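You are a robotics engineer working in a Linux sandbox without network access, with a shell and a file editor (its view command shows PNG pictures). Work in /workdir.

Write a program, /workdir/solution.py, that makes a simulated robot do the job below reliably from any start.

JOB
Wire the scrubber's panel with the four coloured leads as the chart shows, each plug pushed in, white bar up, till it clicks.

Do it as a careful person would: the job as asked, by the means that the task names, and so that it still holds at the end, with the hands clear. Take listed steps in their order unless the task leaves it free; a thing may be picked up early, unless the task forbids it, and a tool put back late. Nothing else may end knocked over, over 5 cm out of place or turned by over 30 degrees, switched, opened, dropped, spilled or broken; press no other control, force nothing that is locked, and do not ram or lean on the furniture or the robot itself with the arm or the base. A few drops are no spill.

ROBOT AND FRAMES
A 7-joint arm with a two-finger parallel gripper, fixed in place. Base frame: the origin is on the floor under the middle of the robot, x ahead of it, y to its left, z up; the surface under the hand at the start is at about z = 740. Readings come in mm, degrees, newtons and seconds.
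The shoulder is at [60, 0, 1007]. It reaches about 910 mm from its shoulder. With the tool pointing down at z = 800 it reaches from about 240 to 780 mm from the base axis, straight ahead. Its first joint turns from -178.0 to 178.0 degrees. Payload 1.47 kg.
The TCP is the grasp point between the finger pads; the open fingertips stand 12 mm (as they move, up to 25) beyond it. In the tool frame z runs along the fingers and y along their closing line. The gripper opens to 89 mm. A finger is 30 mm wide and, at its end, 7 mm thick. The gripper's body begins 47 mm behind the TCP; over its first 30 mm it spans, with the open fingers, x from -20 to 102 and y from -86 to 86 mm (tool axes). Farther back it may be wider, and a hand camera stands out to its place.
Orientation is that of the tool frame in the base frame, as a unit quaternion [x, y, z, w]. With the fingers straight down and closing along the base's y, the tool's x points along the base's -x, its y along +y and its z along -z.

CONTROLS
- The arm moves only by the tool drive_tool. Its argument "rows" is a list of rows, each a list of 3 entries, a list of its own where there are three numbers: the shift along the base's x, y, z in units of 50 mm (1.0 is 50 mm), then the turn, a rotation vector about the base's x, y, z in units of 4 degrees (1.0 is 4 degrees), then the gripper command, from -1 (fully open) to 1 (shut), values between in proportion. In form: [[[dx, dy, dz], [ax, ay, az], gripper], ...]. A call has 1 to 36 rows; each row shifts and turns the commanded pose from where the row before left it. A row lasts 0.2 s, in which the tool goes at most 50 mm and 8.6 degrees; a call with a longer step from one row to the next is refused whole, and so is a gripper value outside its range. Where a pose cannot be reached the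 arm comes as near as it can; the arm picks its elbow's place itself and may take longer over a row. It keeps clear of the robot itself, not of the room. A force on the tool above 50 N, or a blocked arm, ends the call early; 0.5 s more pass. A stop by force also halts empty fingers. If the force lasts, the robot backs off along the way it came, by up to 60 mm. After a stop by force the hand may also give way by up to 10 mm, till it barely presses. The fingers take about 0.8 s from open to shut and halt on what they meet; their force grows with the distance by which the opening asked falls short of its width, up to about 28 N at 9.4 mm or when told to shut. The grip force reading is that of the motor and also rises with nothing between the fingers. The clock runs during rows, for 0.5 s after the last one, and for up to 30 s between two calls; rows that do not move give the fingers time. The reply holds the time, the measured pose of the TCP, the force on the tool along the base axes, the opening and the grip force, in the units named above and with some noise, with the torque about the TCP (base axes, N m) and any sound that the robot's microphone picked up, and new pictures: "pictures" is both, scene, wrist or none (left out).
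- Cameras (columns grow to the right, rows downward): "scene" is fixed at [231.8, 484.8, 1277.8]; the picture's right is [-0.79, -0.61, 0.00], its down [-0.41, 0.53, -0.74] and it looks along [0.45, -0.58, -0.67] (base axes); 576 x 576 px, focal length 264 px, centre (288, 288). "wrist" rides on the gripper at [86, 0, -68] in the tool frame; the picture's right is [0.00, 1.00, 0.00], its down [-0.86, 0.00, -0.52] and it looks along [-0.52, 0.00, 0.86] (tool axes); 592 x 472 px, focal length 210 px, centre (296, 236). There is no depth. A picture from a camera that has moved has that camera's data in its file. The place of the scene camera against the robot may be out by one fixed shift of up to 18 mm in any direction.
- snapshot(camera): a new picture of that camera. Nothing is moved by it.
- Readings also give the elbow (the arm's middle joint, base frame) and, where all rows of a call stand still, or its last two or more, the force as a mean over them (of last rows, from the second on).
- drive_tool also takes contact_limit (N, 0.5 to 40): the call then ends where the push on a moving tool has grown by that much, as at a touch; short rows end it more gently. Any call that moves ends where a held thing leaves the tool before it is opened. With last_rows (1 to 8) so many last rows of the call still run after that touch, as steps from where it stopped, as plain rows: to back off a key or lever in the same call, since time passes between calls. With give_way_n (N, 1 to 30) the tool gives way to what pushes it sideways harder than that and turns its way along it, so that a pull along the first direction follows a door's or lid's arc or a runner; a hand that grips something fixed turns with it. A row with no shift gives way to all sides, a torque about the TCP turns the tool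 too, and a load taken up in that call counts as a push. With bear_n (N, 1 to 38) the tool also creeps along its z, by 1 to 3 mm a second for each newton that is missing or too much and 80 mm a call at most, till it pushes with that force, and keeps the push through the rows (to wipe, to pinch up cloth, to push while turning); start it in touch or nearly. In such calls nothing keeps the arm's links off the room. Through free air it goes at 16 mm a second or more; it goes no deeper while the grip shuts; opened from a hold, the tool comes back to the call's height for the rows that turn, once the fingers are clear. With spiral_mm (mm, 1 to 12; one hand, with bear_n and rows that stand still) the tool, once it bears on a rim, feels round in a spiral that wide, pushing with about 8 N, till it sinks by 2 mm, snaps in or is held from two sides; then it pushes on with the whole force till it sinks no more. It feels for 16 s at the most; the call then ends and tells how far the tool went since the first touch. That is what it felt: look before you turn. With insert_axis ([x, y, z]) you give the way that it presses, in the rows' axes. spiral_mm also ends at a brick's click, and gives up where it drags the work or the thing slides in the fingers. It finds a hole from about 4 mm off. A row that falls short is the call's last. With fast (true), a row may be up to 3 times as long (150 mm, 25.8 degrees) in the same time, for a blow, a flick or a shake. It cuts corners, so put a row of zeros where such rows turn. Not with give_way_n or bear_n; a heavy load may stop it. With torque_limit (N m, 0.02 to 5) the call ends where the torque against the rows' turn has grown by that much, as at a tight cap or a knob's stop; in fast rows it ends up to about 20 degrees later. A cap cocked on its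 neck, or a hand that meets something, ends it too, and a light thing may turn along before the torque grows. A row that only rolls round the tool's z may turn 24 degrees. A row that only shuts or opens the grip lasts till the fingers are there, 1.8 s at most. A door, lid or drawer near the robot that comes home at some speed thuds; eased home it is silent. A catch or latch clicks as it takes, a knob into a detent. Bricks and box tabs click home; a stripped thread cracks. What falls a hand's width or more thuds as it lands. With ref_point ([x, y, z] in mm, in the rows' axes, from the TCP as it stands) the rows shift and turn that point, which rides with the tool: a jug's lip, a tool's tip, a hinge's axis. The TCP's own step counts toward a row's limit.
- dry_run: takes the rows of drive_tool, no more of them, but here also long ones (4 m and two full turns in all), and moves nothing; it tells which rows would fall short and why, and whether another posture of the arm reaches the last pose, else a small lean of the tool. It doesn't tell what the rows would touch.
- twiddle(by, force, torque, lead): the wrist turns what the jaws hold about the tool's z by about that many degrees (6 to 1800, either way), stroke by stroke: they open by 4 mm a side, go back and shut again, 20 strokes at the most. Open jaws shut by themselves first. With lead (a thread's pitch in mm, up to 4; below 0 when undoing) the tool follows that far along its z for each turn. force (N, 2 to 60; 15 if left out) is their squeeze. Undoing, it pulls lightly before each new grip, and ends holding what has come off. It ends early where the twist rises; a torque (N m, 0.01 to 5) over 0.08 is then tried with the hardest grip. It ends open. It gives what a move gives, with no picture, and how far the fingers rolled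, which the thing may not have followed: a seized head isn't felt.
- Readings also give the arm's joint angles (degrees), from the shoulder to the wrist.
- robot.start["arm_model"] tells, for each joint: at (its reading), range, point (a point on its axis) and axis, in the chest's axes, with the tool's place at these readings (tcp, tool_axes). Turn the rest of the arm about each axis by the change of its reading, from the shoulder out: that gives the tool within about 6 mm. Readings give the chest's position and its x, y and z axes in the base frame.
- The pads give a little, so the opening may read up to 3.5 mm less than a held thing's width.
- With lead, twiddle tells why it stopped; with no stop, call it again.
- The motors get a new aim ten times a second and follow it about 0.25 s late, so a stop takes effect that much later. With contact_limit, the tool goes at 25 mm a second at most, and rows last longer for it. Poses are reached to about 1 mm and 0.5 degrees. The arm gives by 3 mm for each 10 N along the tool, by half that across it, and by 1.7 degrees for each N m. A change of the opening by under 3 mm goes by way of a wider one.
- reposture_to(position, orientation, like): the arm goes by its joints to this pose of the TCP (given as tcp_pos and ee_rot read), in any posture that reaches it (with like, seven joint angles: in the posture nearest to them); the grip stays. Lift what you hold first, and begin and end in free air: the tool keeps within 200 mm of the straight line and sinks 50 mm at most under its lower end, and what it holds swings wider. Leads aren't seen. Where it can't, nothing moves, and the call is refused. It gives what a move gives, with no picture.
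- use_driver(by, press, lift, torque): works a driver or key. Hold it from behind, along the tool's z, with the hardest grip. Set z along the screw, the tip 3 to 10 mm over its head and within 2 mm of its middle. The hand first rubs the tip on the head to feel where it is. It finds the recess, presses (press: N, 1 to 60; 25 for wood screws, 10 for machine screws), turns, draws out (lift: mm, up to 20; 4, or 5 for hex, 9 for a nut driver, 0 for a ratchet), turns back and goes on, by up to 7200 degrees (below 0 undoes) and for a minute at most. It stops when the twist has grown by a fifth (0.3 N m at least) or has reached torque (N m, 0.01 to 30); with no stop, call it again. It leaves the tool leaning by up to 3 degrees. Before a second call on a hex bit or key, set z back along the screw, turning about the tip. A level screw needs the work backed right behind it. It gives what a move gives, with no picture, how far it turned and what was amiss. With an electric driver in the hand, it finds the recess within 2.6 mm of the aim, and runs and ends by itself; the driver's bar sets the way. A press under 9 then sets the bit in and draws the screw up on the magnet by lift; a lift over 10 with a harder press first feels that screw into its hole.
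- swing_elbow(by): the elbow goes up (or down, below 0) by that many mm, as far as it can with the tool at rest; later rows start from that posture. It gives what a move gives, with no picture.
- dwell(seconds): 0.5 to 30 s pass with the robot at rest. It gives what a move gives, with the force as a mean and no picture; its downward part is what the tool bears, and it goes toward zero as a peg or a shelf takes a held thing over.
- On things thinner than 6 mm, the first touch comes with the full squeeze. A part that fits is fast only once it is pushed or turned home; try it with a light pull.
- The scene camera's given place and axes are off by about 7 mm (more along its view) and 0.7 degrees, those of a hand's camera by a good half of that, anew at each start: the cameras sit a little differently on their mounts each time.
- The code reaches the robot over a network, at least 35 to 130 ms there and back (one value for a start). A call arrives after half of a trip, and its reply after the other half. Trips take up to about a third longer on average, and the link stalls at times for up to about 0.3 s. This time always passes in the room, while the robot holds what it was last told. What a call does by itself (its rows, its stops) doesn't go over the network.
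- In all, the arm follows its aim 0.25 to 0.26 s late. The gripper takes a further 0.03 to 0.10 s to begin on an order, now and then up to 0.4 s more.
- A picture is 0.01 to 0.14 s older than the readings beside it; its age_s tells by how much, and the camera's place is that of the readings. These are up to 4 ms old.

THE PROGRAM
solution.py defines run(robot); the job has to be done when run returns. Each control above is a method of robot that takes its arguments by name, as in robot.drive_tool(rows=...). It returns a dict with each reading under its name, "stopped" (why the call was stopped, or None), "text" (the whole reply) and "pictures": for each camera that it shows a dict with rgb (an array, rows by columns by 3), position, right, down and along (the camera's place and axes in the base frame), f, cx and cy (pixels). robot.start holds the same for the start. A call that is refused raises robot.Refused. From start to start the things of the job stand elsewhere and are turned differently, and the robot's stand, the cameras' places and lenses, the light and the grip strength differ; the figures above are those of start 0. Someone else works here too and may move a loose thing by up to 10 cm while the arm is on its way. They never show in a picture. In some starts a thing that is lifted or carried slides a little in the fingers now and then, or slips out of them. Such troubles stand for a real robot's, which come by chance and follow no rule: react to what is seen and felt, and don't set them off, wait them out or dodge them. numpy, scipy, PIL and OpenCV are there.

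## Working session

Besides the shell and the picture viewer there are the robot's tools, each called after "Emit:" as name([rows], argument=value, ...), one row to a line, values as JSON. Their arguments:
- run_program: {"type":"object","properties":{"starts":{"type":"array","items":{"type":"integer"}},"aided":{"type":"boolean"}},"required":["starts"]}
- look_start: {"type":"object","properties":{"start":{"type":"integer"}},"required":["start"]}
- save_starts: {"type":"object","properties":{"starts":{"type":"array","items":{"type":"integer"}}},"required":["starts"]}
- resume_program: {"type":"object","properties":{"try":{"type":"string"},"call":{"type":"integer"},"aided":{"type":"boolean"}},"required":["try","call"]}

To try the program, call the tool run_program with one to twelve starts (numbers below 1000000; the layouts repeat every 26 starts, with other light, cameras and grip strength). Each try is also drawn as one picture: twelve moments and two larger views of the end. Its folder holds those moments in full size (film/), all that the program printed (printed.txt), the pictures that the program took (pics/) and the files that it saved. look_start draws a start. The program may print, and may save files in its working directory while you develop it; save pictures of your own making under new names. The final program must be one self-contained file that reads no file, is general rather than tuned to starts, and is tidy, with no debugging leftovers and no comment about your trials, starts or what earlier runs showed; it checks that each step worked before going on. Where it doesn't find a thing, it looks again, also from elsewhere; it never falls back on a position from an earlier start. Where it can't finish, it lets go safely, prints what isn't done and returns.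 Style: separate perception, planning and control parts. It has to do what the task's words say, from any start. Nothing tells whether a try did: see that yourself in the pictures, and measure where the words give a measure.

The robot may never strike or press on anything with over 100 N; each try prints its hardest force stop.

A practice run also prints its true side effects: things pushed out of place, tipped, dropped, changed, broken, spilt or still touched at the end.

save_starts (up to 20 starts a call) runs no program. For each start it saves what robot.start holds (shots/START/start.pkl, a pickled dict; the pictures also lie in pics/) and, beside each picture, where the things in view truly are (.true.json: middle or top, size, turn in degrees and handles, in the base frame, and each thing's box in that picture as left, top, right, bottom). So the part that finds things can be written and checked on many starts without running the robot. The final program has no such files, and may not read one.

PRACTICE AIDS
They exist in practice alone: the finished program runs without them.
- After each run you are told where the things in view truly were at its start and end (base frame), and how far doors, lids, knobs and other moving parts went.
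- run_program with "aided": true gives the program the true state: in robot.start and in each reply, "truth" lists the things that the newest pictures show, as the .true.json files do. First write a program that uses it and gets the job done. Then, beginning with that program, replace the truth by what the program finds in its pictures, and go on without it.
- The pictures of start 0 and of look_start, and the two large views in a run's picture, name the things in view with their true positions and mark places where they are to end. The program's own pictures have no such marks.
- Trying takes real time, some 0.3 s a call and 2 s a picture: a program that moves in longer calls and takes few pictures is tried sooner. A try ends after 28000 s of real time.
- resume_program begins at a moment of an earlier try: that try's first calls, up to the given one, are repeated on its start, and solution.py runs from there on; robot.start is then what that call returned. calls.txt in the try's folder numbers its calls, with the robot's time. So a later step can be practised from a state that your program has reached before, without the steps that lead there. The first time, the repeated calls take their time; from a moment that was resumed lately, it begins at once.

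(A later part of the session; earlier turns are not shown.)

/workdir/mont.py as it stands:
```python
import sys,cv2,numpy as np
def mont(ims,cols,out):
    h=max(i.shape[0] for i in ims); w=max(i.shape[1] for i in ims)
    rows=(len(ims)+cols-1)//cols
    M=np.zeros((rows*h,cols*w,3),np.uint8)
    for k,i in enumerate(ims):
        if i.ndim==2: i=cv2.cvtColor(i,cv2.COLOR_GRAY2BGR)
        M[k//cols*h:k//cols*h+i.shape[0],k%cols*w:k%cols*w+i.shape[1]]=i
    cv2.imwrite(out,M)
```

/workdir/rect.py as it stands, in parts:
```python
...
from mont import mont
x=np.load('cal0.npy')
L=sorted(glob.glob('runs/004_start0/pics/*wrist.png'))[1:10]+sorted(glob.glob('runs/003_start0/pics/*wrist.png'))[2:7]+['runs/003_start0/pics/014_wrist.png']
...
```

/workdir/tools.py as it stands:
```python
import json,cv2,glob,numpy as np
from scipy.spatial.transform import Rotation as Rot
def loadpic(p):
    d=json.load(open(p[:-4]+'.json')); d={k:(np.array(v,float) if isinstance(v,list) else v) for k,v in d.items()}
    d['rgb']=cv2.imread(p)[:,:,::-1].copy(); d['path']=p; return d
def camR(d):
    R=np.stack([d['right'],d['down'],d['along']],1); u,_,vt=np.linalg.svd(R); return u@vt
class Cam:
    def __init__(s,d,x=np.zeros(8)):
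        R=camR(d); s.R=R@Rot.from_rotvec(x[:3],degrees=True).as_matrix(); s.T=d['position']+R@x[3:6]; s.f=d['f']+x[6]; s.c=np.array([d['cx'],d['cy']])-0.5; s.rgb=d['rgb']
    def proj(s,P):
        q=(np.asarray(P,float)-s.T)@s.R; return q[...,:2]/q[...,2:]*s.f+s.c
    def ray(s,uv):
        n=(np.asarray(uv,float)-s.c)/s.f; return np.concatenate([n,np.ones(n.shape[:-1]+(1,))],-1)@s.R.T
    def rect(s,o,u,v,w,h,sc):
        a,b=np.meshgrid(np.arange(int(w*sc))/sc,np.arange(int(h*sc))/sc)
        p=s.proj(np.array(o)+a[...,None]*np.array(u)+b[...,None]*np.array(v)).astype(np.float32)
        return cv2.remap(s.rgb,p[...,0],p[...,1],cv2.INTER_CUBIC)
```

View /workdir/v/a.png

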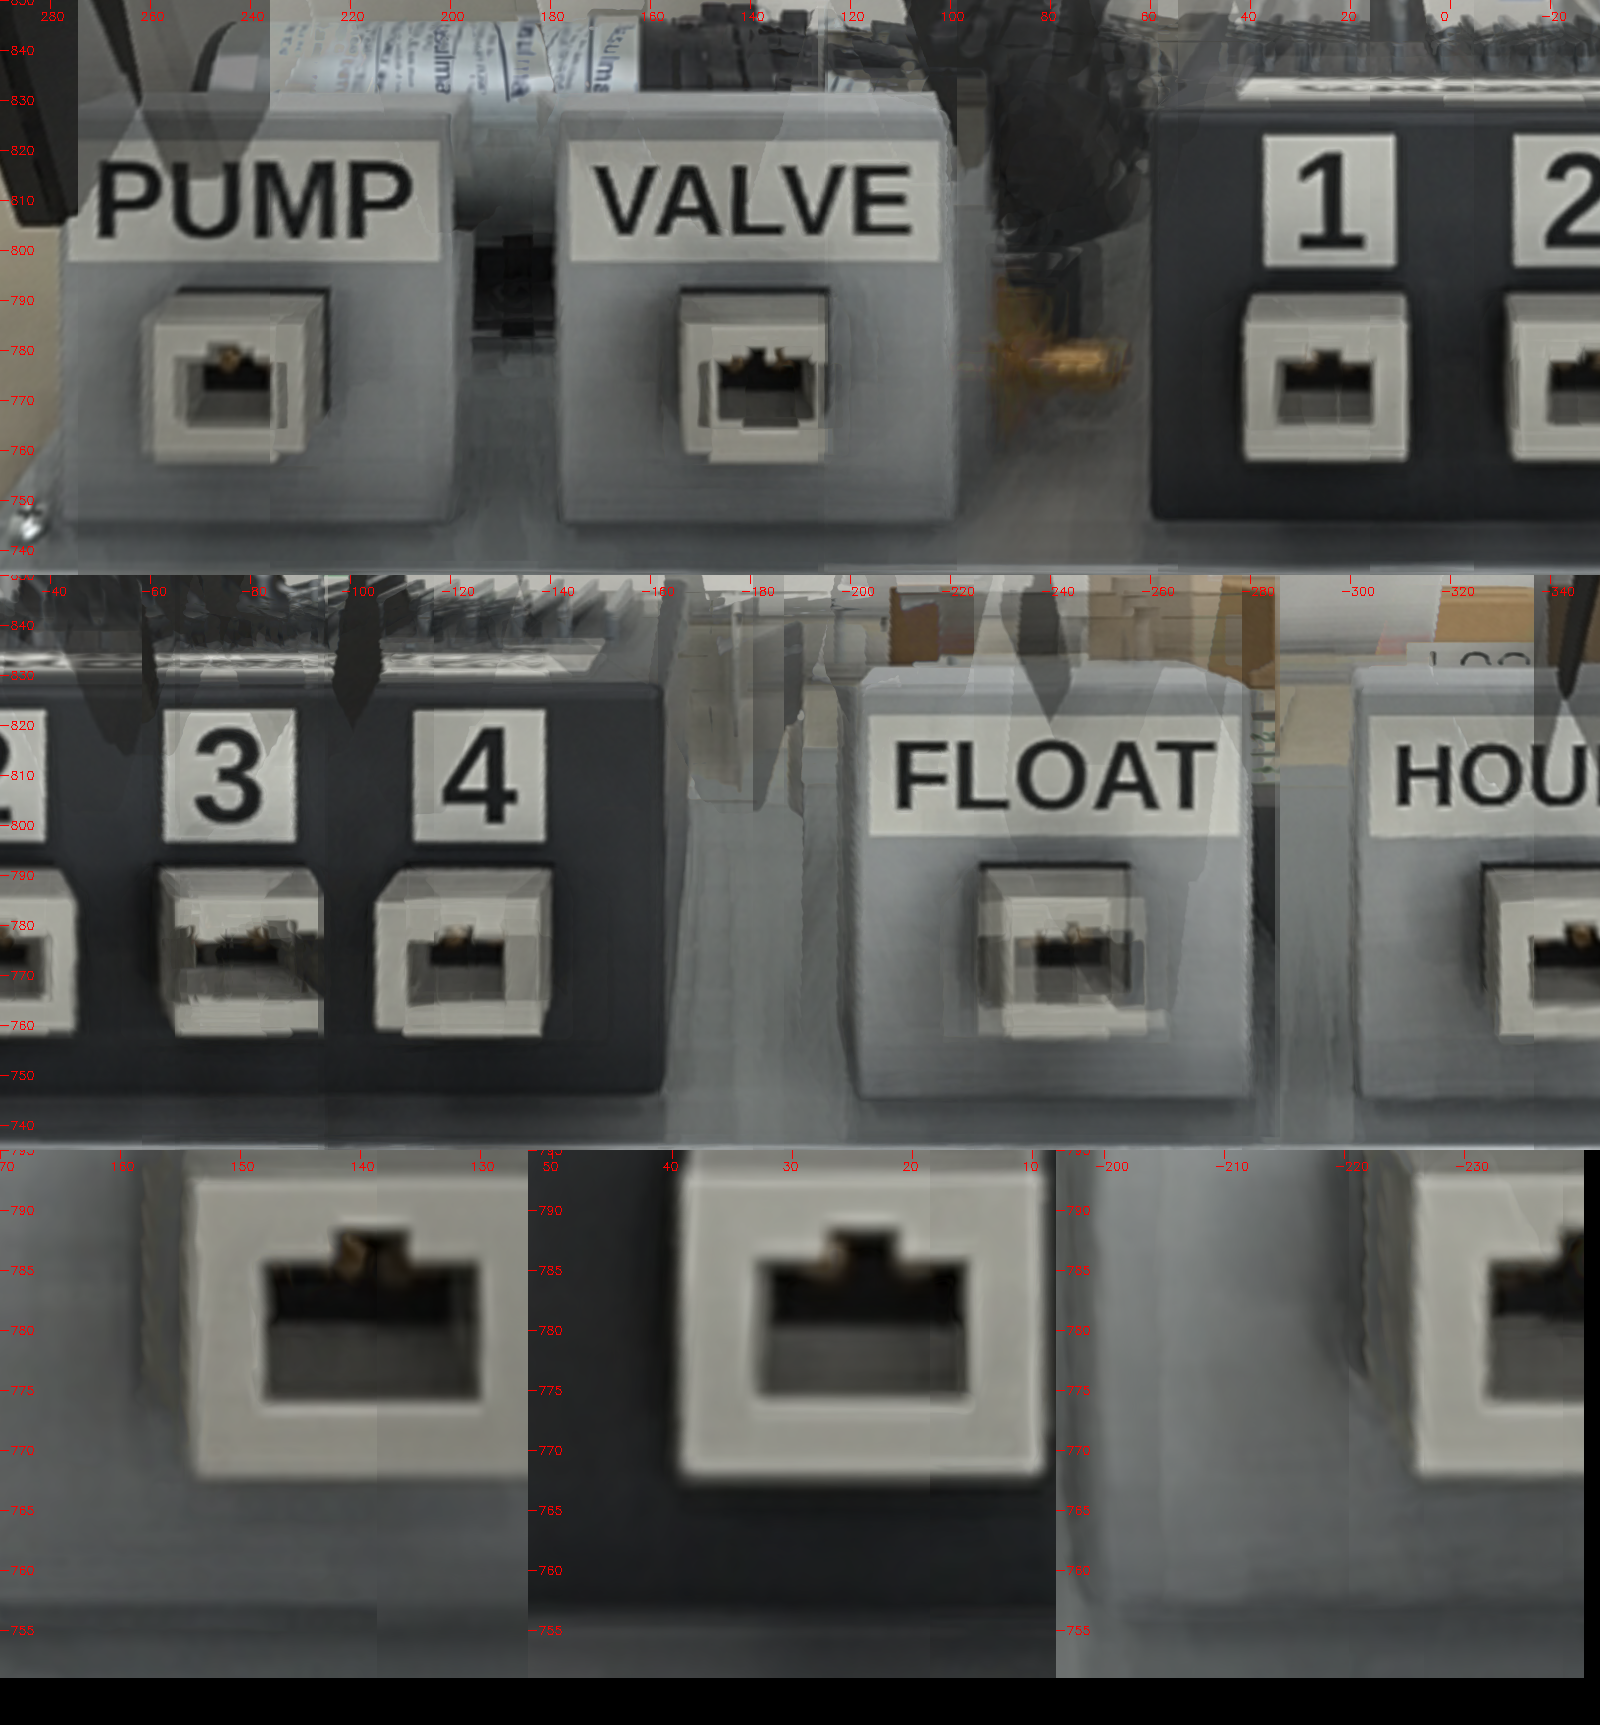

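```bash
cd /workdir; cat > rect2.py <<'E'
from tools import *
from mont import mont
x=np.load('cal0.npy')
def grid(im,x0,y0,sc,st):
    for y in range(-500,500,st):
        c=int((y-x0)*sc)
        if 0<=c<im.shape[1]: cv2.line(im,(c,0),(c,8),(0,0,255)); cv2.putText(im,str(y),(c-10,20),0,.4,(0,0,255))
        c=int((y0-y)*sc)
        if 0<=c<im.shape[0]: cv2.line(im,(0,c),(8,c),(0,0,255)); cv2.putText(im,str(y),(10,c+4),0,.4,(0,0,255))
    return im
o=np.array([489,316,748.]); a=np.radians(-7); ex=np.array([np.cos(a),np.sin(a),0]); ey=np.array([-np.sin(a),np.cos(a),0]); ez=np.array([0,0,1.])
ims=[]
for n in ('021','024','027','030'):
    c=Cam(loadpic(f'runs/004_start0/pics/{n}_wrist.png'),x); print(n,(c.T-o)@np.c_[ex,ey,ez])
    ims.append(grid(c.rect(o-45*ex+20*ey+8*ez,ex,-ey,80,40,10)[:,:,::-1].copy(),-45,20,10,5))
c=Cam(loadpic(f'runs/004_start0/pics/027_wrist.png'),x)
ims.append(grid(c.rect(o-45*ex-11*ey+20*ez,ex,-ez,80,40,10)[:,:,::-1].copy(),-45,20,10,5))
c=Cam(loadpic(f'runs/004_start0/pics/030_wrist.png'),x)
ims.append(grid(c.rect(o-45*ex+11*ey+20*ez,ex,-ez,80,40,10)[:,:,::-1].copy(),-45,20,10,5))
mont(ims,2,'v/a.png')
E
python3 rect2.py
```

```text
021 [-13.32926746 -19.7292841   68.83909228]
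024 [-5.98704126 10.47681052 64.12118392]
027 [ -2.74978435 -39.9949863   63.39424717]
030 [ 1.24187876 46.81765181 75.00463904]
```

View /workdir/v/a.png

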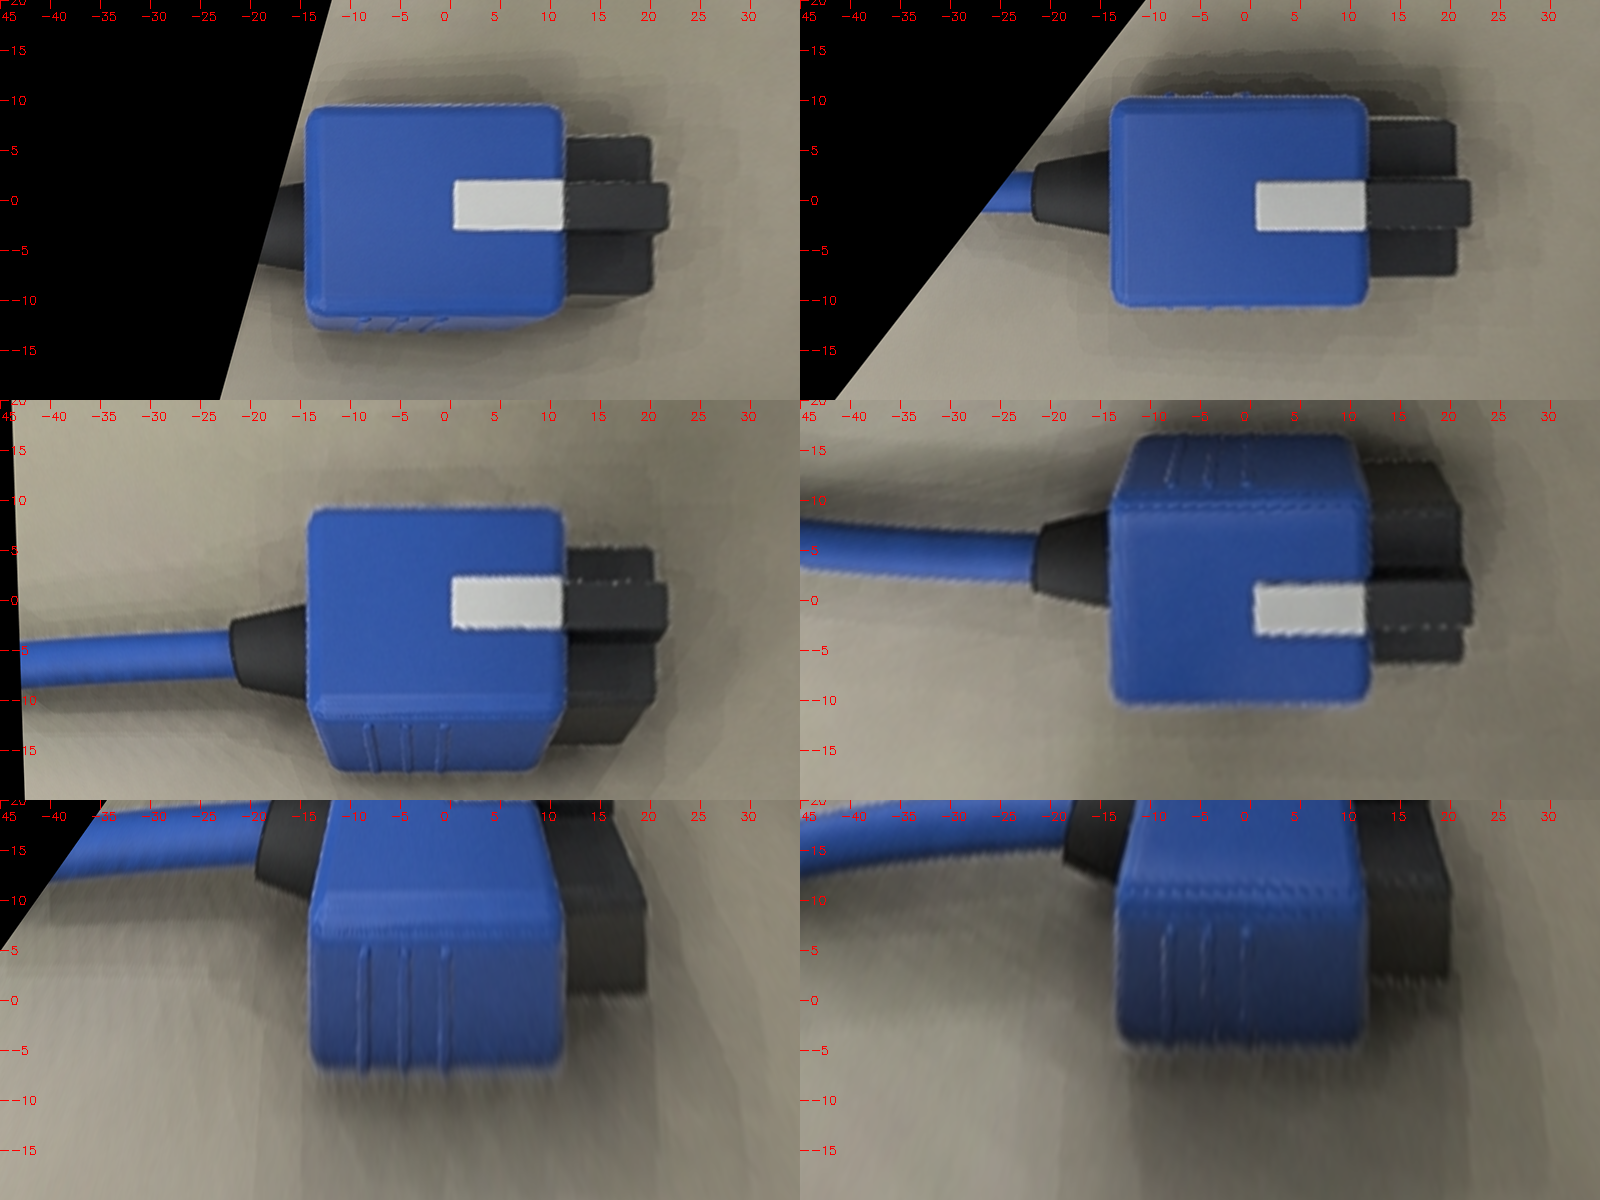

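```bash
cd /workdir; cat > rect3.py <<'E'
from tools import *
from mont import mont
from rect2 import grid
x=np.load('cal0.npy')
ims=[]
Rc=np.array([[0,1,0],[-.857,0,-.5153],[-.5153,0,.857]]).T
for n,gap in (('009',88.7),('010',43.7),('011',22.2)):
    d=loadpic(f'runs/003_start0/pics/{n}_wrist.png'); c=Cam(d,x)
    Rt=Rot.from_quat([0.003,1,0,0.002]).as_matrix(); t=np.array([490.1,315.9,791.2])
    print(Rt.T@(d['position']-t),Rt.T@camR(d))
    for s in (1,-1):
        ims.append(grid(c.rect(t+Rt@[-30,s*gap/2,40],Rt[:,0],-Rt[:,2],60,70,8)[:,:,::-1].copy(),-30,40,8,5))
mont(ims,3,'v/a.png')
E
python3 rect3.py | tail -9
cat > base.py <<'E'
import numpy as np, cv2
from scipy.spatial.transform import Rotation as Rot
def toolR(yaw,pitch=0):
    R0=np.diag([-1.,1,-1])
    return Rot.from_euler('z',yaw,degrees=True).as_matrix()@Rot.from_euler('y',-pitch,degrees=True).as_matrix()@R0
def G(gap): return 1-2*gap/88.7
class Arm:
    def __init__(s,robot):
        s.r=robot; s.last=robot.start; s.sync(); s.g=-1
    def sync(s):
        s.p=np.array(s.last['tcp_pos']); s.R=Rot.from_quat(s.last['ee_rot']).as_matrix()
    def show(s,tag=''):
        t=[l for l in s.last['text'].split('\n') if not l.startswith(('joint','elbow','chest'))]
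        print(tag,np.round(s.p,1),'->',' | '.join(t),'STOP' if s.last['stopped'] else '')
    def go(s,p,R=None,g=None,step=40,pics=None,hold=0,**kw):
        R=s.R if R is None else R
        if g is not None: s.g=g
        d=np.array(p,float)-s.p; rv=Rot.from_matrix(R@s.R.T).as_rotvec(degrees=True)
        n=int(max(1,np.ceil(np.linalg.norm(d)/step),np.ceil(np.linalg.norm(rv)/7)))
        rows=[[list(d/n/50),list(rv/n/4),s.g]]*n+[[[0,0,0],[0,0,0],s.g]]*hold
        if pics: kw['pictures']=pics
        s.last=s.r.drive_tool(rows=rows,**kw); s.p=np.array(p,float); s.R=R
        s.show('go')
        if s.last['stopped']: s.sync()
        return s.last
    def fine(s,p,R,n=3,**kw):
        s.go(p,R,hold=1,**kw)
        for i in range(n):
            e=np.array(p)-s.last['tcp_pos']; dR=R@Rot.from_quat(s.last['ee_rot']).as_matrix().T
            s.go(s.p+e,dR@s.R,hold=1)
E
cat base.py > solution.py; cat >> solution.py <<'E'
def run(robot):
    a=Arm(robot)
    R=toolR(-2); ex=-R[:,0]
    o=np.array([477,213,748.]); p=o-6*ex
    a.go(p+[0,0,90],R,g=G(40))
    a.fine(p+[0,0,45],R,n=1)
    a.go(a.p,pics='wrist')
    a.go(a.p-[0,0,35],step=2,contact_limit=4)
    a.go(a.p+[0,0,2],hold=2,pics='wrist')
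    a.go(a.p,g=1,hold=3,pics='wrist')
    z=a.last['tcp_pos'][2]
    a.go(a.p+[0,0,50],step=15,pics='both',hold=1)
    a.fine([574.5-29-20,139,z+32],toolR(0),step=20)
    a.go(a.p,pics='both')
    a.fine([574.5-29-3,139,z+32],toolR(0),step=5)
    a.go(a.p,pics='wrist')
    for i in range(20):
        a.go(a.p+[1,0,0],hold=2)
        if a.last['contact_force'][0]<-30: break
    a.go(a.p,pics='both')
E
```

```text
[ 87.32652596  -0.92477958 -67.54985305] [[ 1.65701012e-03 -8.57447617e-01 -5.14568595e-01]
 [ 9.99998027e-01  1.98435333e-03 -8.64261525e-05]
 [ 1.09519180e-03 -5.14567436e-01  8.57449214e-01]]
[ 87.42612336  -0.92537837 -67.65025225] [[ 1.77552700e-03 -8.57332755e-01 -5.14759550e-01]
 [ 9.99997843e-01  2.07680447e-03 -9.69254651e-06]
 [ 1.07736467e-03 -5.14758423e-01  8.57334594e-01]]
[ 87.42612336  -0.92537837 -67.65025225] [[ 1.81839212e-03 -8.57332585e-01 -5.14759683e-01]
 [ 9.99997738e-01  2.12680267e-03 -9.69233649e-06]
 [ 1.10310183e-03 -5.14758502e-01  8.57334514e-01]]
```

View /workdir/v/a.png

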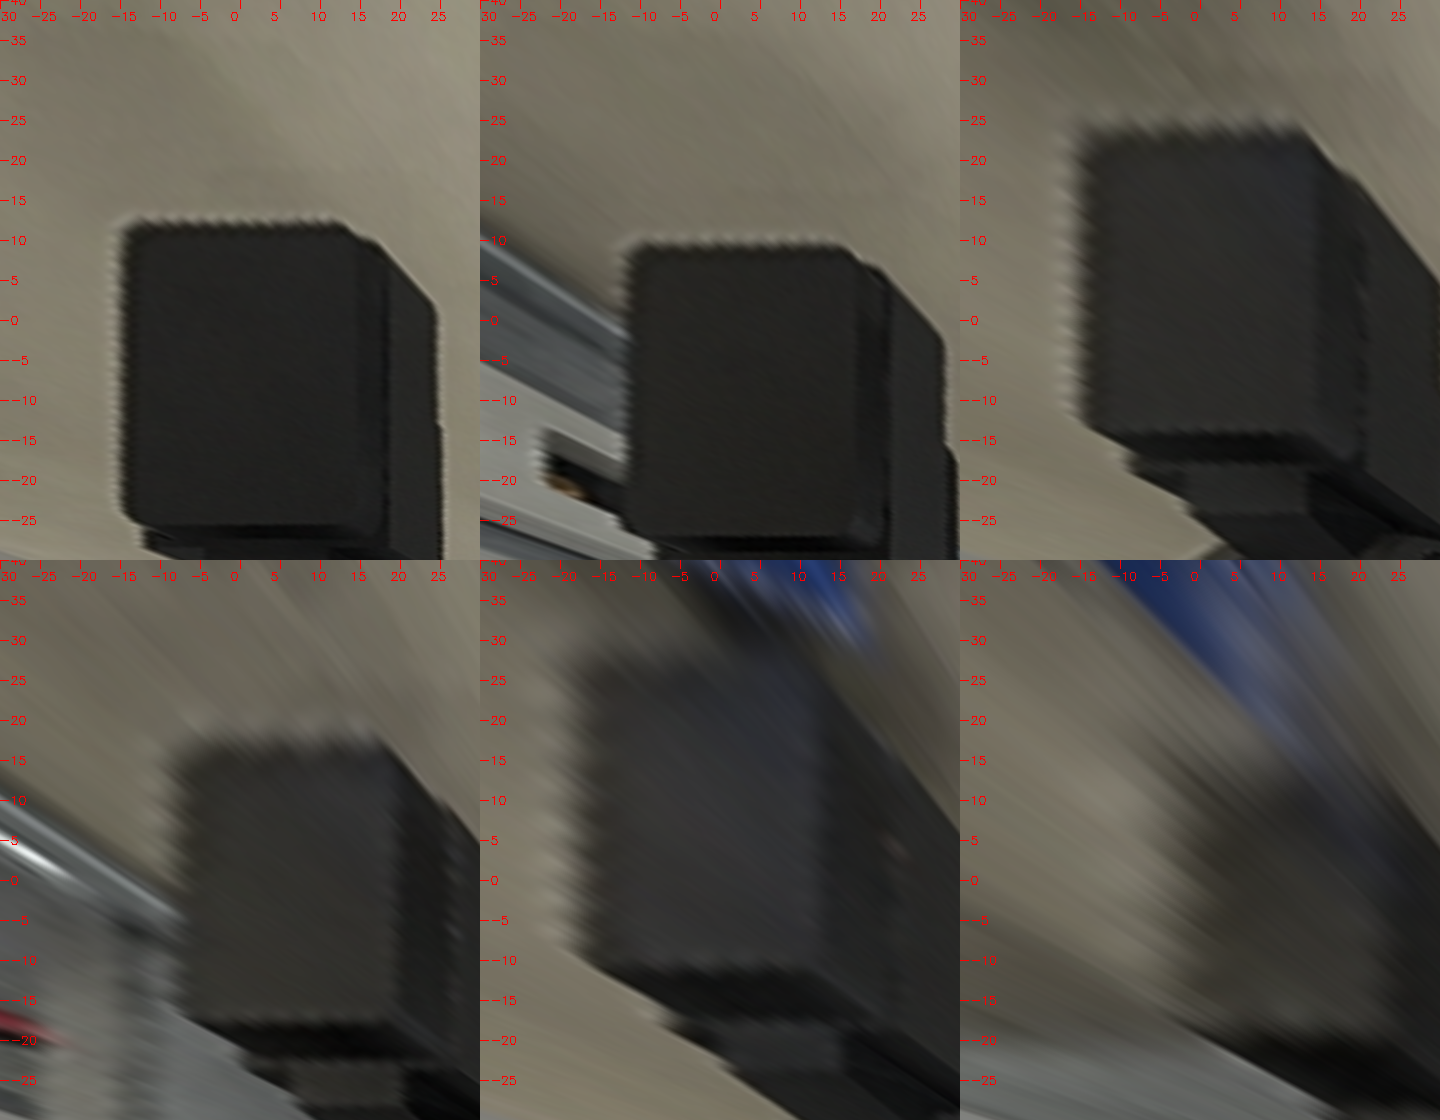

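Emit:
run_program(starts=[0], aided=true)

```text
start 0: the program ran to its end; ended at 50 s after 39 calls; force stops 0; side effects: wp blue b is still touched; picture: runs/005_start0/film.png
truly, at the start (base frame, mm): red lead middle [372.0, 116.0, 743.0]; red plug middle [494.0, 84.0, 748.0], turned 145.0 degrees; red plug middle [429.0, 3.0, 748.0], turned 146.0 degrees; blue lead middle [369.0, 279.0, 743.0]; blue plug middle [489.0, 316.0, 748.0], turned 173.0 degrees; blue plug middle [477.0, 213.0, 748.0], turned 178.0 degrees; yellow lead middle [413.0, -197.0, 743.0]; yellow plug middle [524.0, -138.0, 748.0], turned -179.0 degrees; yellow plug middle [531.0, -241.0, 748.0], turned 180.0 degrees; green lead middle [347.0, -126.0, 745.0]; green plug middle [464.0, -76.0, 748.0], turned -66.0 degrees; green plug middle [460.0, -185.0, 748.0], turned 177.0 degrees
truly, at the end (base frame, mm): red lead middle [372.0, 116.0, 743.0]; red plug middle [494.0, 84.0, 748.0], turned 144.0 degrees; red plug middle [429.0, 3.0, 748.0], turned 146.0 degrees; blue lead middle [423.0, 194.0, 754.0]; blue plug middle [495.0, 313.0, 748.0], turned -85.0 degrees; blue plug middle [562.0, 140.0, 780.0], turned 155.0 degrees; yellow lead middle [413.0, -197.0, 743.0]; yellow plug middle [524.0, -138.0, 748.0], turned -179.0 degrees; yellow plug middle [531.0, -241.0, 748.0], turned 180.0 degrees; green lead middle [347.0, -126.0, 745.0]; green plug middle [464.0, -76.0, 748.0], turned -66.0 degrees; green plug middle [460.0, -185.0, 748.0], turned 177.0 degrees; wiring chart middle [859.0, -54.0, 910.0], turned -91.0 degrees
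7 798.8] -> time_s: 39.8 | tcp_pos: [551.9, 140.1, 798.3] | ee_rot: [0.0, 1.0, -0.001, -0.004] | contact_force: [-8.3, -1.6, 1.5] | mean force: [-8.87, -1.62, 1.62] | torque: [-0.07, 0.06, -0.02] | finger_gap: 21.9 | grip_force: 27.5 
go [555.5 140.7 798.8] -> time_s: 41.0 | tcp_pos: [552.0, 140.1, 798.3] | ee_rot: [0.0, 1.0, -0.001, -0.004] | contact_force: [-9.7, -1.9, 1.4] | mean force: [-10.01, -1.85, 2.35] | torque: [0.0, 0.08, -0.07] | finger_gap: 21.9 | grip_force: 27.2 
go [556.5 140.7 798.8] -> time_s: 42.2 | tcp_pos: [552.6, 140.0, 798.5] | ee_rot: [0.0, 1.0, -0.002, -0.005] | contact_force: [-11.1, -1.4, 3.5] | mean force: [-11.21, -1.69, 3.49] | torque: [-0.03, 0.09, -0.05] | finger_gap: 21.9 | grip_force: 28.5 
go [557.5 140.7 798.8] -> time_s: 43.4 | tcp_pos: [555.0, 140.0, 798.4] | ee_rot: [0.001, 1.0, -0.002, -0.004] | contact_force: [-9.7, -2.7, 2.4] | mean force: [-10.37, -2.36, 2.95] | torque: [-0.03, 0.08, -0.05] | finger_gap: 21.9 | grip_force: 27.9 
go [558.5 140.7 798.8] -> time_s: 44.6 | tcp_pos: [555.0, 140.0, 798.5] | ee_rot: [0.0, 1.0, -0.001, -0.005] | contact_force: [-8.8, -1.3, 0.5] | mean force: [-9.11, -1.12, 0.59] | torque: [-0.02, 0.13, -0.04] | finger_gap: 21.9 | grip_force: 27.7 
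go [559.5 140.7 798.8] -> time_s: 45.8 | tcp_pos: [556.0, 140.1, 798.4] | ee_rot: [0.0, 1.0, -0.002, -0.006] | contact_force: [-10.2, -0.8, 0.9] | mean force: [-9.97, -1.36, 0.61] | torque: [0.0, 0.13, 0.0] | finger_gap: 21.9 | grip_force: 28.2 | heard: snap 
go [560.5 140.7 798.8] -> time_s: 47.0 | tcp_pos: [556.0, 140.0, 798.4] | ee_rot: [-0.001, 1.0, -0.001, -0.006] | contact_force: [-9.8, -0.7, 0.7] | mean force: [-9.91, -0.56, 0.42] | torque: [-0.02, 0.16, -0.03] | finger_gap: 21.9 | grip_force: 28.6 
go [561.5 140.7 798.8] -> time_s: 48.3 | tcp_pos: [557.0, 140.1, 798.4] | ee_rot: [0.0, 1.0, -0.002, -0.006] | contact_force: [-10.4, -0.5, 0.8] | mean force: [-10.17, -1.51, 0.53] | torque: [-0.01, 0.14, -0.06] | finger_gap: 21.9 | grip_force: 28.2 
go [562.5 140.7 798.8] -> time_s: 49.5 | tcp_pos: [557.0, 140.1, 798.4] | ee_rot: [0.0, 1.0, -0.002, -0.006] | contact_force: [-11.5, -2.2, 1.2] | mean force: [-12.04, -1.42, 1.23] | torque: [-0.01, 0.13, -0.04] | finger_gap: 21.9 | grip_force: 28.1 
go [562.5 140.7 798.8] -> time_s: 50.3 | tcp_pos: [557.0, 140.1, 798.4] | ee_rot: [0.0, 1.0, -0.002, -0.006] | contact_force: [-12.2, -1.6, 0.9] | mean force: [-11.93, -1.59, 1.43] | torque: [-0.07, 0.15, -0.05] | finger_gap: 21.9 | grip_force: 27.9
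```

```bash
cd /workdir; sed 's/contact_force/F/; s/time_s/t/; s/finger_gap/gap/; s/grip_force/gf/; s/mean force/mF/; s/tcp_pos: //; s/ee_rot: //' runs/005_start0/printed.txt | cut -c1-260; python3 -c "
from mont import *
import glob
f=lambda p: cv2.resize(cv2.imread(p)[::-1,::-1][40:300,166:426],None,fx=2.2,fy=2.2,interpolation=cv2.INTER_CUBIC)
L=sorted(glob.glob('runs/005_start0/pics/*wrist.png'))[2:]
print(L)
mont([f(p) for p in L],3,'v/a.png')
"
```

```text
go [471.  213.2 838. ] -> t: 2.2 | [471.2, 212.2, 839.6] | [0.017, 1.0, -0.002, -0.004] | F: [-0.3, 0.2, -0.2] | torque: [0.02, 0.02, 0.0] | gap: 40.4 | gf: 0.0 
go [471.  213.2 793. ] -> t: 3.4 | [470.2, 212.7, 795.4] | [0.016, 1.0, 0.0, -0.002] | F: [-0.3, -0.3, 0.3] | torque: [-0.01, 0.03, 0.0] | gap: 40.4 | gf: 0.0 
go [471.8 213.7 790.6] -> t: 4.5 | [471.7, 212.7, 793.3] | [0.021, 1.0, 0.003, 0.002] | F: [0.2, 0.0, 0.3] | torque: [0.01, -0.03, 0.0] | gap: 40.4 | gf: 0.0 
go [471.8 213.7 790.6] -> t: 5.3 | [471.4, 212.7, 793.2] | [0.021, 1.0, 0.003, 0.002] | F: [0.0, -0.5, 0.8] | mF: [0.05, 0.09, 0.1] | torque: [-0.01, 0.0, 0.0] | gap: 40.4 | gf: 0.2 
go [471.8 213.7 755.6] -> t: 9.2 | [472.0, 214.0, 764.3] | [0.021, 1.0, 0.003, 0.002] | F: [0.2, 0.0, 0.2] | torque: [-0.03, 0.0, -0.01] | gap: 40.4 | gf: 0.1 | stopped in row 16: the force on the tool changed by as much as was asked; the commanded pose now li
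go [472.  214.  766.3] -> t: 10.4 | [471.6, 214.0, 766.1] | [0.021, 1.0, 0.003, 0.002] | F: [-0.9, 0.0, -0.2] | mF: [0.2, -0.08, -0.11] | torque: [0.02, 0.05, -0.03] | gap: 40.4 | gf: 0.1 
go [472.  214.  766.3] -> t: 12.2 | [471.6, 214.2, 766.4] | [0.021, 1.0, -0.001, 0.004] | F: [0.6, 1.0, 0.3] | mF: [0.13, 0.21, 0.5] | torque: [0.01, 0.03, -0.01] | gap: 21.9 | gf: 27.8 
go [472.  214.  816.3] -> t: 13.9 | [470.7, 213.2, 815.5] | [0.021, 1.0, -0.001, 0.004] | F: [0.2, 0.0, 0.1] | torque: [-0.01, -0.01, -0.03] | gap: 21.9 | gf: 28.5 
go [525.5 139.  798.4] -> t: 15.8 | [524.4, 139.3, 798.1] | [0.0, 1.0, -0.003, 0.002] | F: [-0.3, -0.2, 0.5] | torque: [0.02, 0.01, 0.0] | gap: 21.9 | gf: 27.7 
go [526.6 138.7 798.7] -> t: 16.8 | [526.2, 139.2, 798.0] | [0.0, 1.0, 0.0, -0.001] | F: [-0.1, -0.7, -0.4] | torque: [0.0, 0.03, -0.01] | gap: 21.9 | gf: 28.4 
go [525.9 138.5 799.1] -> t: 17.8 | [525.1, 138.6, 798.9] | [0.0, 1.0, 0.0, -0.001] | F: [-0.3, -0.7, -0.2] | torque: [0.01, 0.01, -0.01] | gap: 21.9 | gf: 28.1 
go [526.3 138.9 798.6] -> t: 18.8 | [526.1, 138.9, 798.8] | [0.0, 1.0, 0.0, -0.001] | F: [0.6, -0.1, 0.0] | torque: [0.0, -0.03, 0.03] | gap: 21.9 | gf: 27.5 
go [526.3 138.9 798.6] -> t: 19.6 | [526.0, 139.0, 798.8] | [0.0, 1.0, 0.0, -0.001] | F: [-0.4, -0.3, 0.0] | mF: [0.12, 0.39, -0.18] | torque: [0.01, 0.02, 0.03] | gap: 21.9 | gf: 28.3 
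go [542.5 139.  798.4] -> t: 21.3 | [543.3, 138.3, 798.0] | [0.0, 1.0, -0.003, 0.002] | F: [0.2, 0.2, 0.8] | torque: [-0.01, 0.03, -0.02] | gap: 21.9 | gf: 28.0 
go [541.7 139.7 798.8] -> t: 22.3 | [542.2, 138.6, 797.9] | [0.0, 1.0, 0.0, -0.001] | F: [0.2, -0.6, -0.4] | torque: [-0.03, 0.01, 0.03] | gap: 21.9 | gf: 28.6 
go [542.  140.1 799.3] -> t: 23.3 | [542.0, 138.4, 798.9] | [0.0, 1.0, 0.0, -0.001] | F: [0.3, 0.0, 0.9] | torque: [0.0, 0.01, -0.02] | gap: 21.9 | gf: 28.0 
go [542.5 140.7 798.8] -> t: 24.3 | [542.3, 139.9, 798.7] | [0.0, 1.0, 0.0, -0.001] | F: [-0.3, -0.7, 0.3] | torque: [0.01, 0.01, 0.0] | gap: 21.9 | gf: 28.2 
go [542.5 140.7 798.8] -> t: 25.1 | [542.2, 140.0, 798.7] | [0.0, 1.0, 0.0, -0.001] | F: [0.6, 0.2, 0.0] | mF: [-0.09, 0.23, -0.2] | torque: [0.0, 0.02, -0.02] | gap: 21.9 | gf: 27.8 
go [543.5 140.7 798.8] -> t: 26.4 | [543.6, 139.6, 798.7] | [0.0, 1.0, 0.0, -0.001] | F: [0.2, 0.6, -1.2] | mF: [-0.07, 0.0, -0.3] | torque: [0.0, -0.02, 0.0] | gap: 21.9 | gf: 28.1 
go [544.5 140.7 798.8] -> t: 27.6 | [544.4, 140.3, 798.7] | [0.0, 1.0, 0.0, -0.001] | F: [0.5, 0.4, 0.9] | mF: [0.31, -0.06, 0.21] | torque: [0.01, 0.03, -0.02] | gap: 21.9 | gf: 28.3 
go [545.5 140.7 798.8] -> t: 28.8 | [545.0, 139.5, 798.5] | [0.0, 1.0, 0.0, -0.001] | F: [-0.5, 0.8, -0.8] | mF: [-0.12, 0.25, -0.12] | torque: [0.0, 0.01, 0.01] | gap: 21.9 | gf: 28.1 
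go [546.5 140.7 798.8] -> t: 30.0 | [546.4, 139.3, 798.5] | [0.0, 1.0, 0.0, -0.001] | F: [-0.3, -0.4, -0.2] | mF: [0.17, 0.16, 0.05] | torque: [0.0, -0.02, 0.01] | gap: 21.9 | gf: 27.8 
go [547.5 140.7 798.8] -> t: 31.2 | [547.1, 140.1, 798.4] | [0.0, 1.0, 0.0, -0.002] | F: [-0.8, 0.0, -0.7] | mF: [-0.08, 0.16, -0.57] | torque: [0.0, 0.01, 0.03] | gap: 21.9 | gf: 27.9 
go [548.5 140.7 798.8] -> t: 32.4 | [548.0, 139.8, 798.5] | [-0.001, 1.0, 0.0, -0.003] | F: [-1.9, 0.4, -2.7] | mF: [-1.62, 0.69, -1.82] | torque: [0.01, 0.12, -0.05] | gap: 21.9 | gf: 27.9 
go [549.5 140.7 798.8] -> t: 33.7 | [548.6, 140.0, 798.4] | [0.0, 1.0, 0.0, -0.003] | F: [-2.9, 0.4, -2.0] | mF: [-2.66, 0.46, -2.26] | torque: [-0.01, 0.09, -0.04] | gap: 21.9 | gf: 27.5 
go [550.5 140.7 798.8] -> t: 34.9 | [549.8, 139.9, 798.3] | [0.0, 1.0, 0.0, -0.003] | F: [-3.7, 0.0, -0.1] | mF: [-3.8, -0.56, -0.94] | torque: [0.0, 0.08, 0.03] | gap: 21.9 | gf: 27.9 
go [551.5 140.7 798.8] -> t: 36.1 | [550.9, 140.0, 798.4] | [0.001, 1.0, -0.001, -0.003] | F: [-5.2, -0.7, 0.6] | mF: [-5.41, -0.76, 0.25] | torque: [0.0, 0.08, -0.03] | gap: 21.9 | gf: 28.9 
go [552.5 140.7 798.8] -> t: 37.3 | [551.1, 140.0, 798.4] | [0.001, 1.0, -0.001, -0.003] | F: [-6.4, -1.3, 2.2] | mF: [-6.53, -1.3, 0.75] | torque: [-0.02, 0.06, 0.02] | gap: 21.9 | gf: 27.6 
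go [553.5 140.7 798.8] -> t: 38.5 | [551.2, 140.0, 798.4] | [0.001, 1.0, -0.001, -0.003] | F: [-7.8, -1.5, 0.2] | mF: [-7.39, -1.29, 1.03] | torque: [-0.02, 0.11, -0.06] | gap: 21.9 | gf: 27.8 
go [554.5 140.7 798.8] -> t: 39.8 | [551.9, 140.1, 798.3] | [0.0, 1.0, -0.001, -0.004] | F: [-8.3, -1.6, 1.5] | mF: [-8.87, -1.62, 1.62] | torque: [-0.07, 0.06, -0.02] | gap: 21.9 | gf: 27.5 
go [555.5 140.7 798.8] -> t: 41.0 | [552.0, 140.1, 798.3] | [0.0, 1.0, -0.001, -0.004] | F: [-9.7, -1.9, 1.4] | mF: [-10.01, -1.85, 2.35] | torque: [0.0, 0.08, -0.07] | gap: 21.9 | gf: 27.2 
go [556.5 140.7 798.8] -> t: 42.2 | [552.6, 140.0, 798.5] | [0.0, 1.0, -0.002, -0.005] | F: [-11.1, -1.4, 3.5] | mF: [-11.21, -1.69, 3.49] | torque: [-0.03, 0.09, -0.05] | gap: 21.9 | gf: 28.5 
go [557.5 140.7 798.8] -> t: 43.4 | [555.0, 140.0, 798.4] | [0.001, 1.0, -0.002, -0.004] | F: [-9.7, -2.7, 2.4] | mF: [-10.37, -2.36, 2.95] | torque: [-0.03, 0.08, -0.05] | gap: 21.9 | gf: 27.9 
go [558.5 140.7 798.8] -> t: 44.6 | [555.0, 140.0, 798.5] | [0.0, 1.0, -0.001, -0.005] | F: [-8.8, -1.3, 0.5] | mF: [-9.11, -1.12, 0.59] | torque: [-0.02, 0.13, -0.04] | gap: 21.9 | gf: 27.7 
go [559.5 140.7 798.8] -> t: 45.8 | [556.0, 140.1, 798.4] | [0.0, 1.0, -0.002, -0.006] | F: [-10.2, -0.8, 0.9] | mF: [-9.97, -1.36, 0.61] | torque: [0.0, 0.13, 0.0] | gap: 21.9 | gf: 28.2 | heard: snap 
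go [560.5 140.7 798.8] -> t: 47.0 | [556.0, 140.0, 798.4] | [-0.001, 1.0, -0.001, -0.006] | F: [-9.8, -0.7, 0.7] | mF: [-9.91, -0.56, 0.42] | torque: [-0.02, 0.16, -0.03] | gap: 21.9 | gf: 28.6 
go [561.5 140.7 798.8] -> t: 48.3 | [557.0, 140.1, 798.4] | [0.0, 1.0, -0.002, -0.006] | F: [-10.4, -0.5, 0.8] | mF: [-10.17, -1.51, 0.53] | torque: [-0.01, 0.14, -0.06] | gap: 21.9 | gf: 28.2 
go [562.5 140.7 798.8] -> t: 49.5 | [557.0, 140.1, 798.4] | [0.0, 1.0, -0.002, -0.006] | F: [-11.5, -2.2, 1.2] | mF: [-12.04, -1.42, 1.23] | torque: [-0.01, 0.13, -0.04] | gap: 21.9 | gf: 28.1 
go [562.5 140.7 798.8] -> t: 50.3 | [557.0, 140.1, 798.4] | [0.0, 1.0, -0.002, -0.006] | F: [-12.2, -1.6, 0.9] | mF: [-11.93, -1.59, 1.43] | torque: [-0.07, 0.15, -0.05] | gap: 21.9 | gf: 27.9 
['runs/005_start0/pics/007_wrist.png', 'runs/005_start0/pics/009_wrist.png', 'runs/005_start0/pics/010_wrist.png', 'runs/005_start0/pics/015_wrist.png', 'runs/005_start0/pics/020_wrist.png', 'runs/005_start0/pics/046_wrist.png']
```

View /workdir/v/a.png

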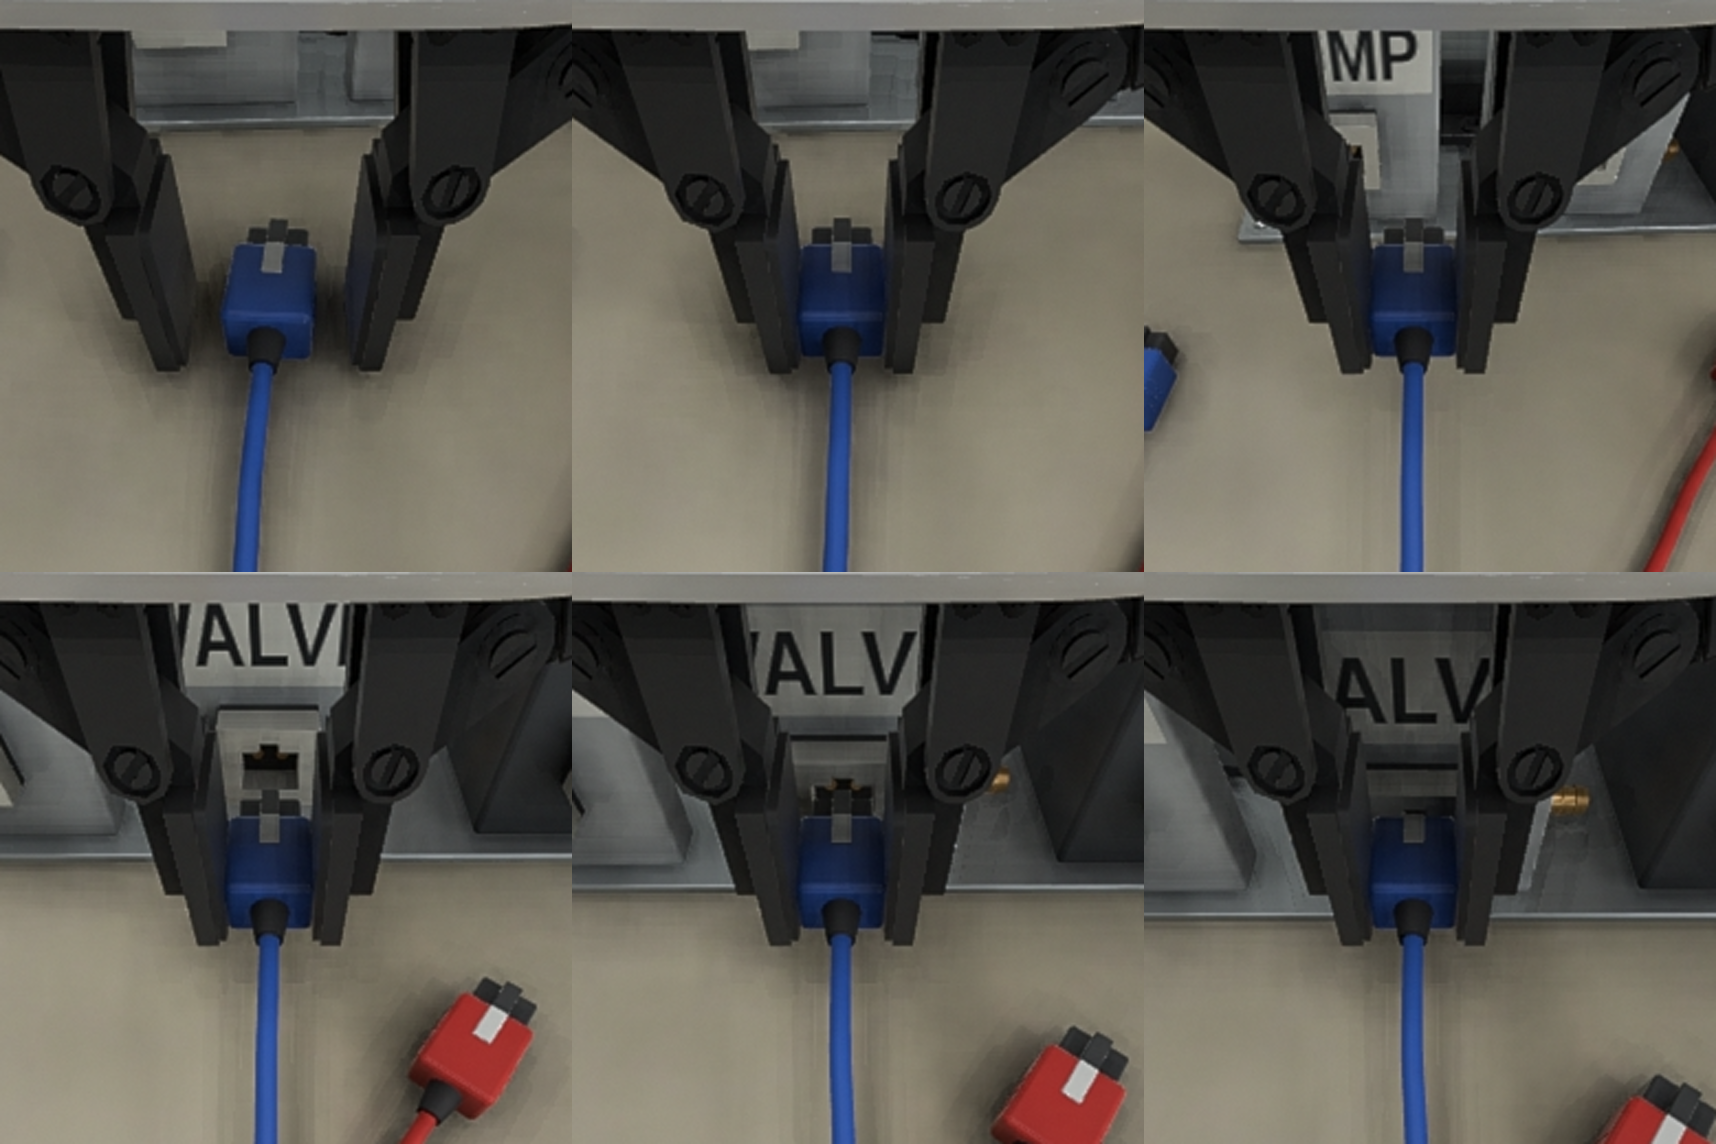

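```bash
cd /workdir; grep -o "stopped in row.*" runs/005_start0/printed.txt; cat base.py > solution.py; cat >> solution.py <<'E'
def run(robot):
    a=Arm(robot); a.g=1
    show=a.show; a.show=lambda t='':None
    R=toolR(0)
    for dy,dz in [(0,0),(1,0),(2,0),(3,0),(-1,0),(-2,0),(-3,0),(0,1),(0,2),(0,3),(0,-1),(0,-2),(0,-3)]:
        a.fine([541,139.5+dy,798.4+dz],R,n=2)
        p0=a.last['tcp_pos']
        a.go(a.p+[13,0,0],step=1.5,hold=3)
        print(dy,dz,p0,'->',a.last['tcp_pos'],a.last.get('mean force'),a.last['torque'],a.last.get('heard'))
        a.go(a.p-[13,0,0],step=3)
    a.show=show
    a.fine([541,139.5,798.4],R,n=2)
    a.go(a.p+[30,0,0],step=1.5,contact_limit=20)
    print(a.last.keys())
    for i in range(8): a.go(a.p-[2,0,0],hold=2)
    a.go(a.p+[10,0,0],hold=2)
    a.go(a.p,g=G(30),hold=3,pics='wrist')
    a.go(a.p+[0,0,60],pics='wrist')
    a.go(a.p+[-30,0,0],toolR(0,20),g=-1,pics='wrist')
E
```

```text
stopped in row 16: the force on the tool changed by as much as was asked; the commanded pose now lies on the row's line, as far along as the tool got STOP
```

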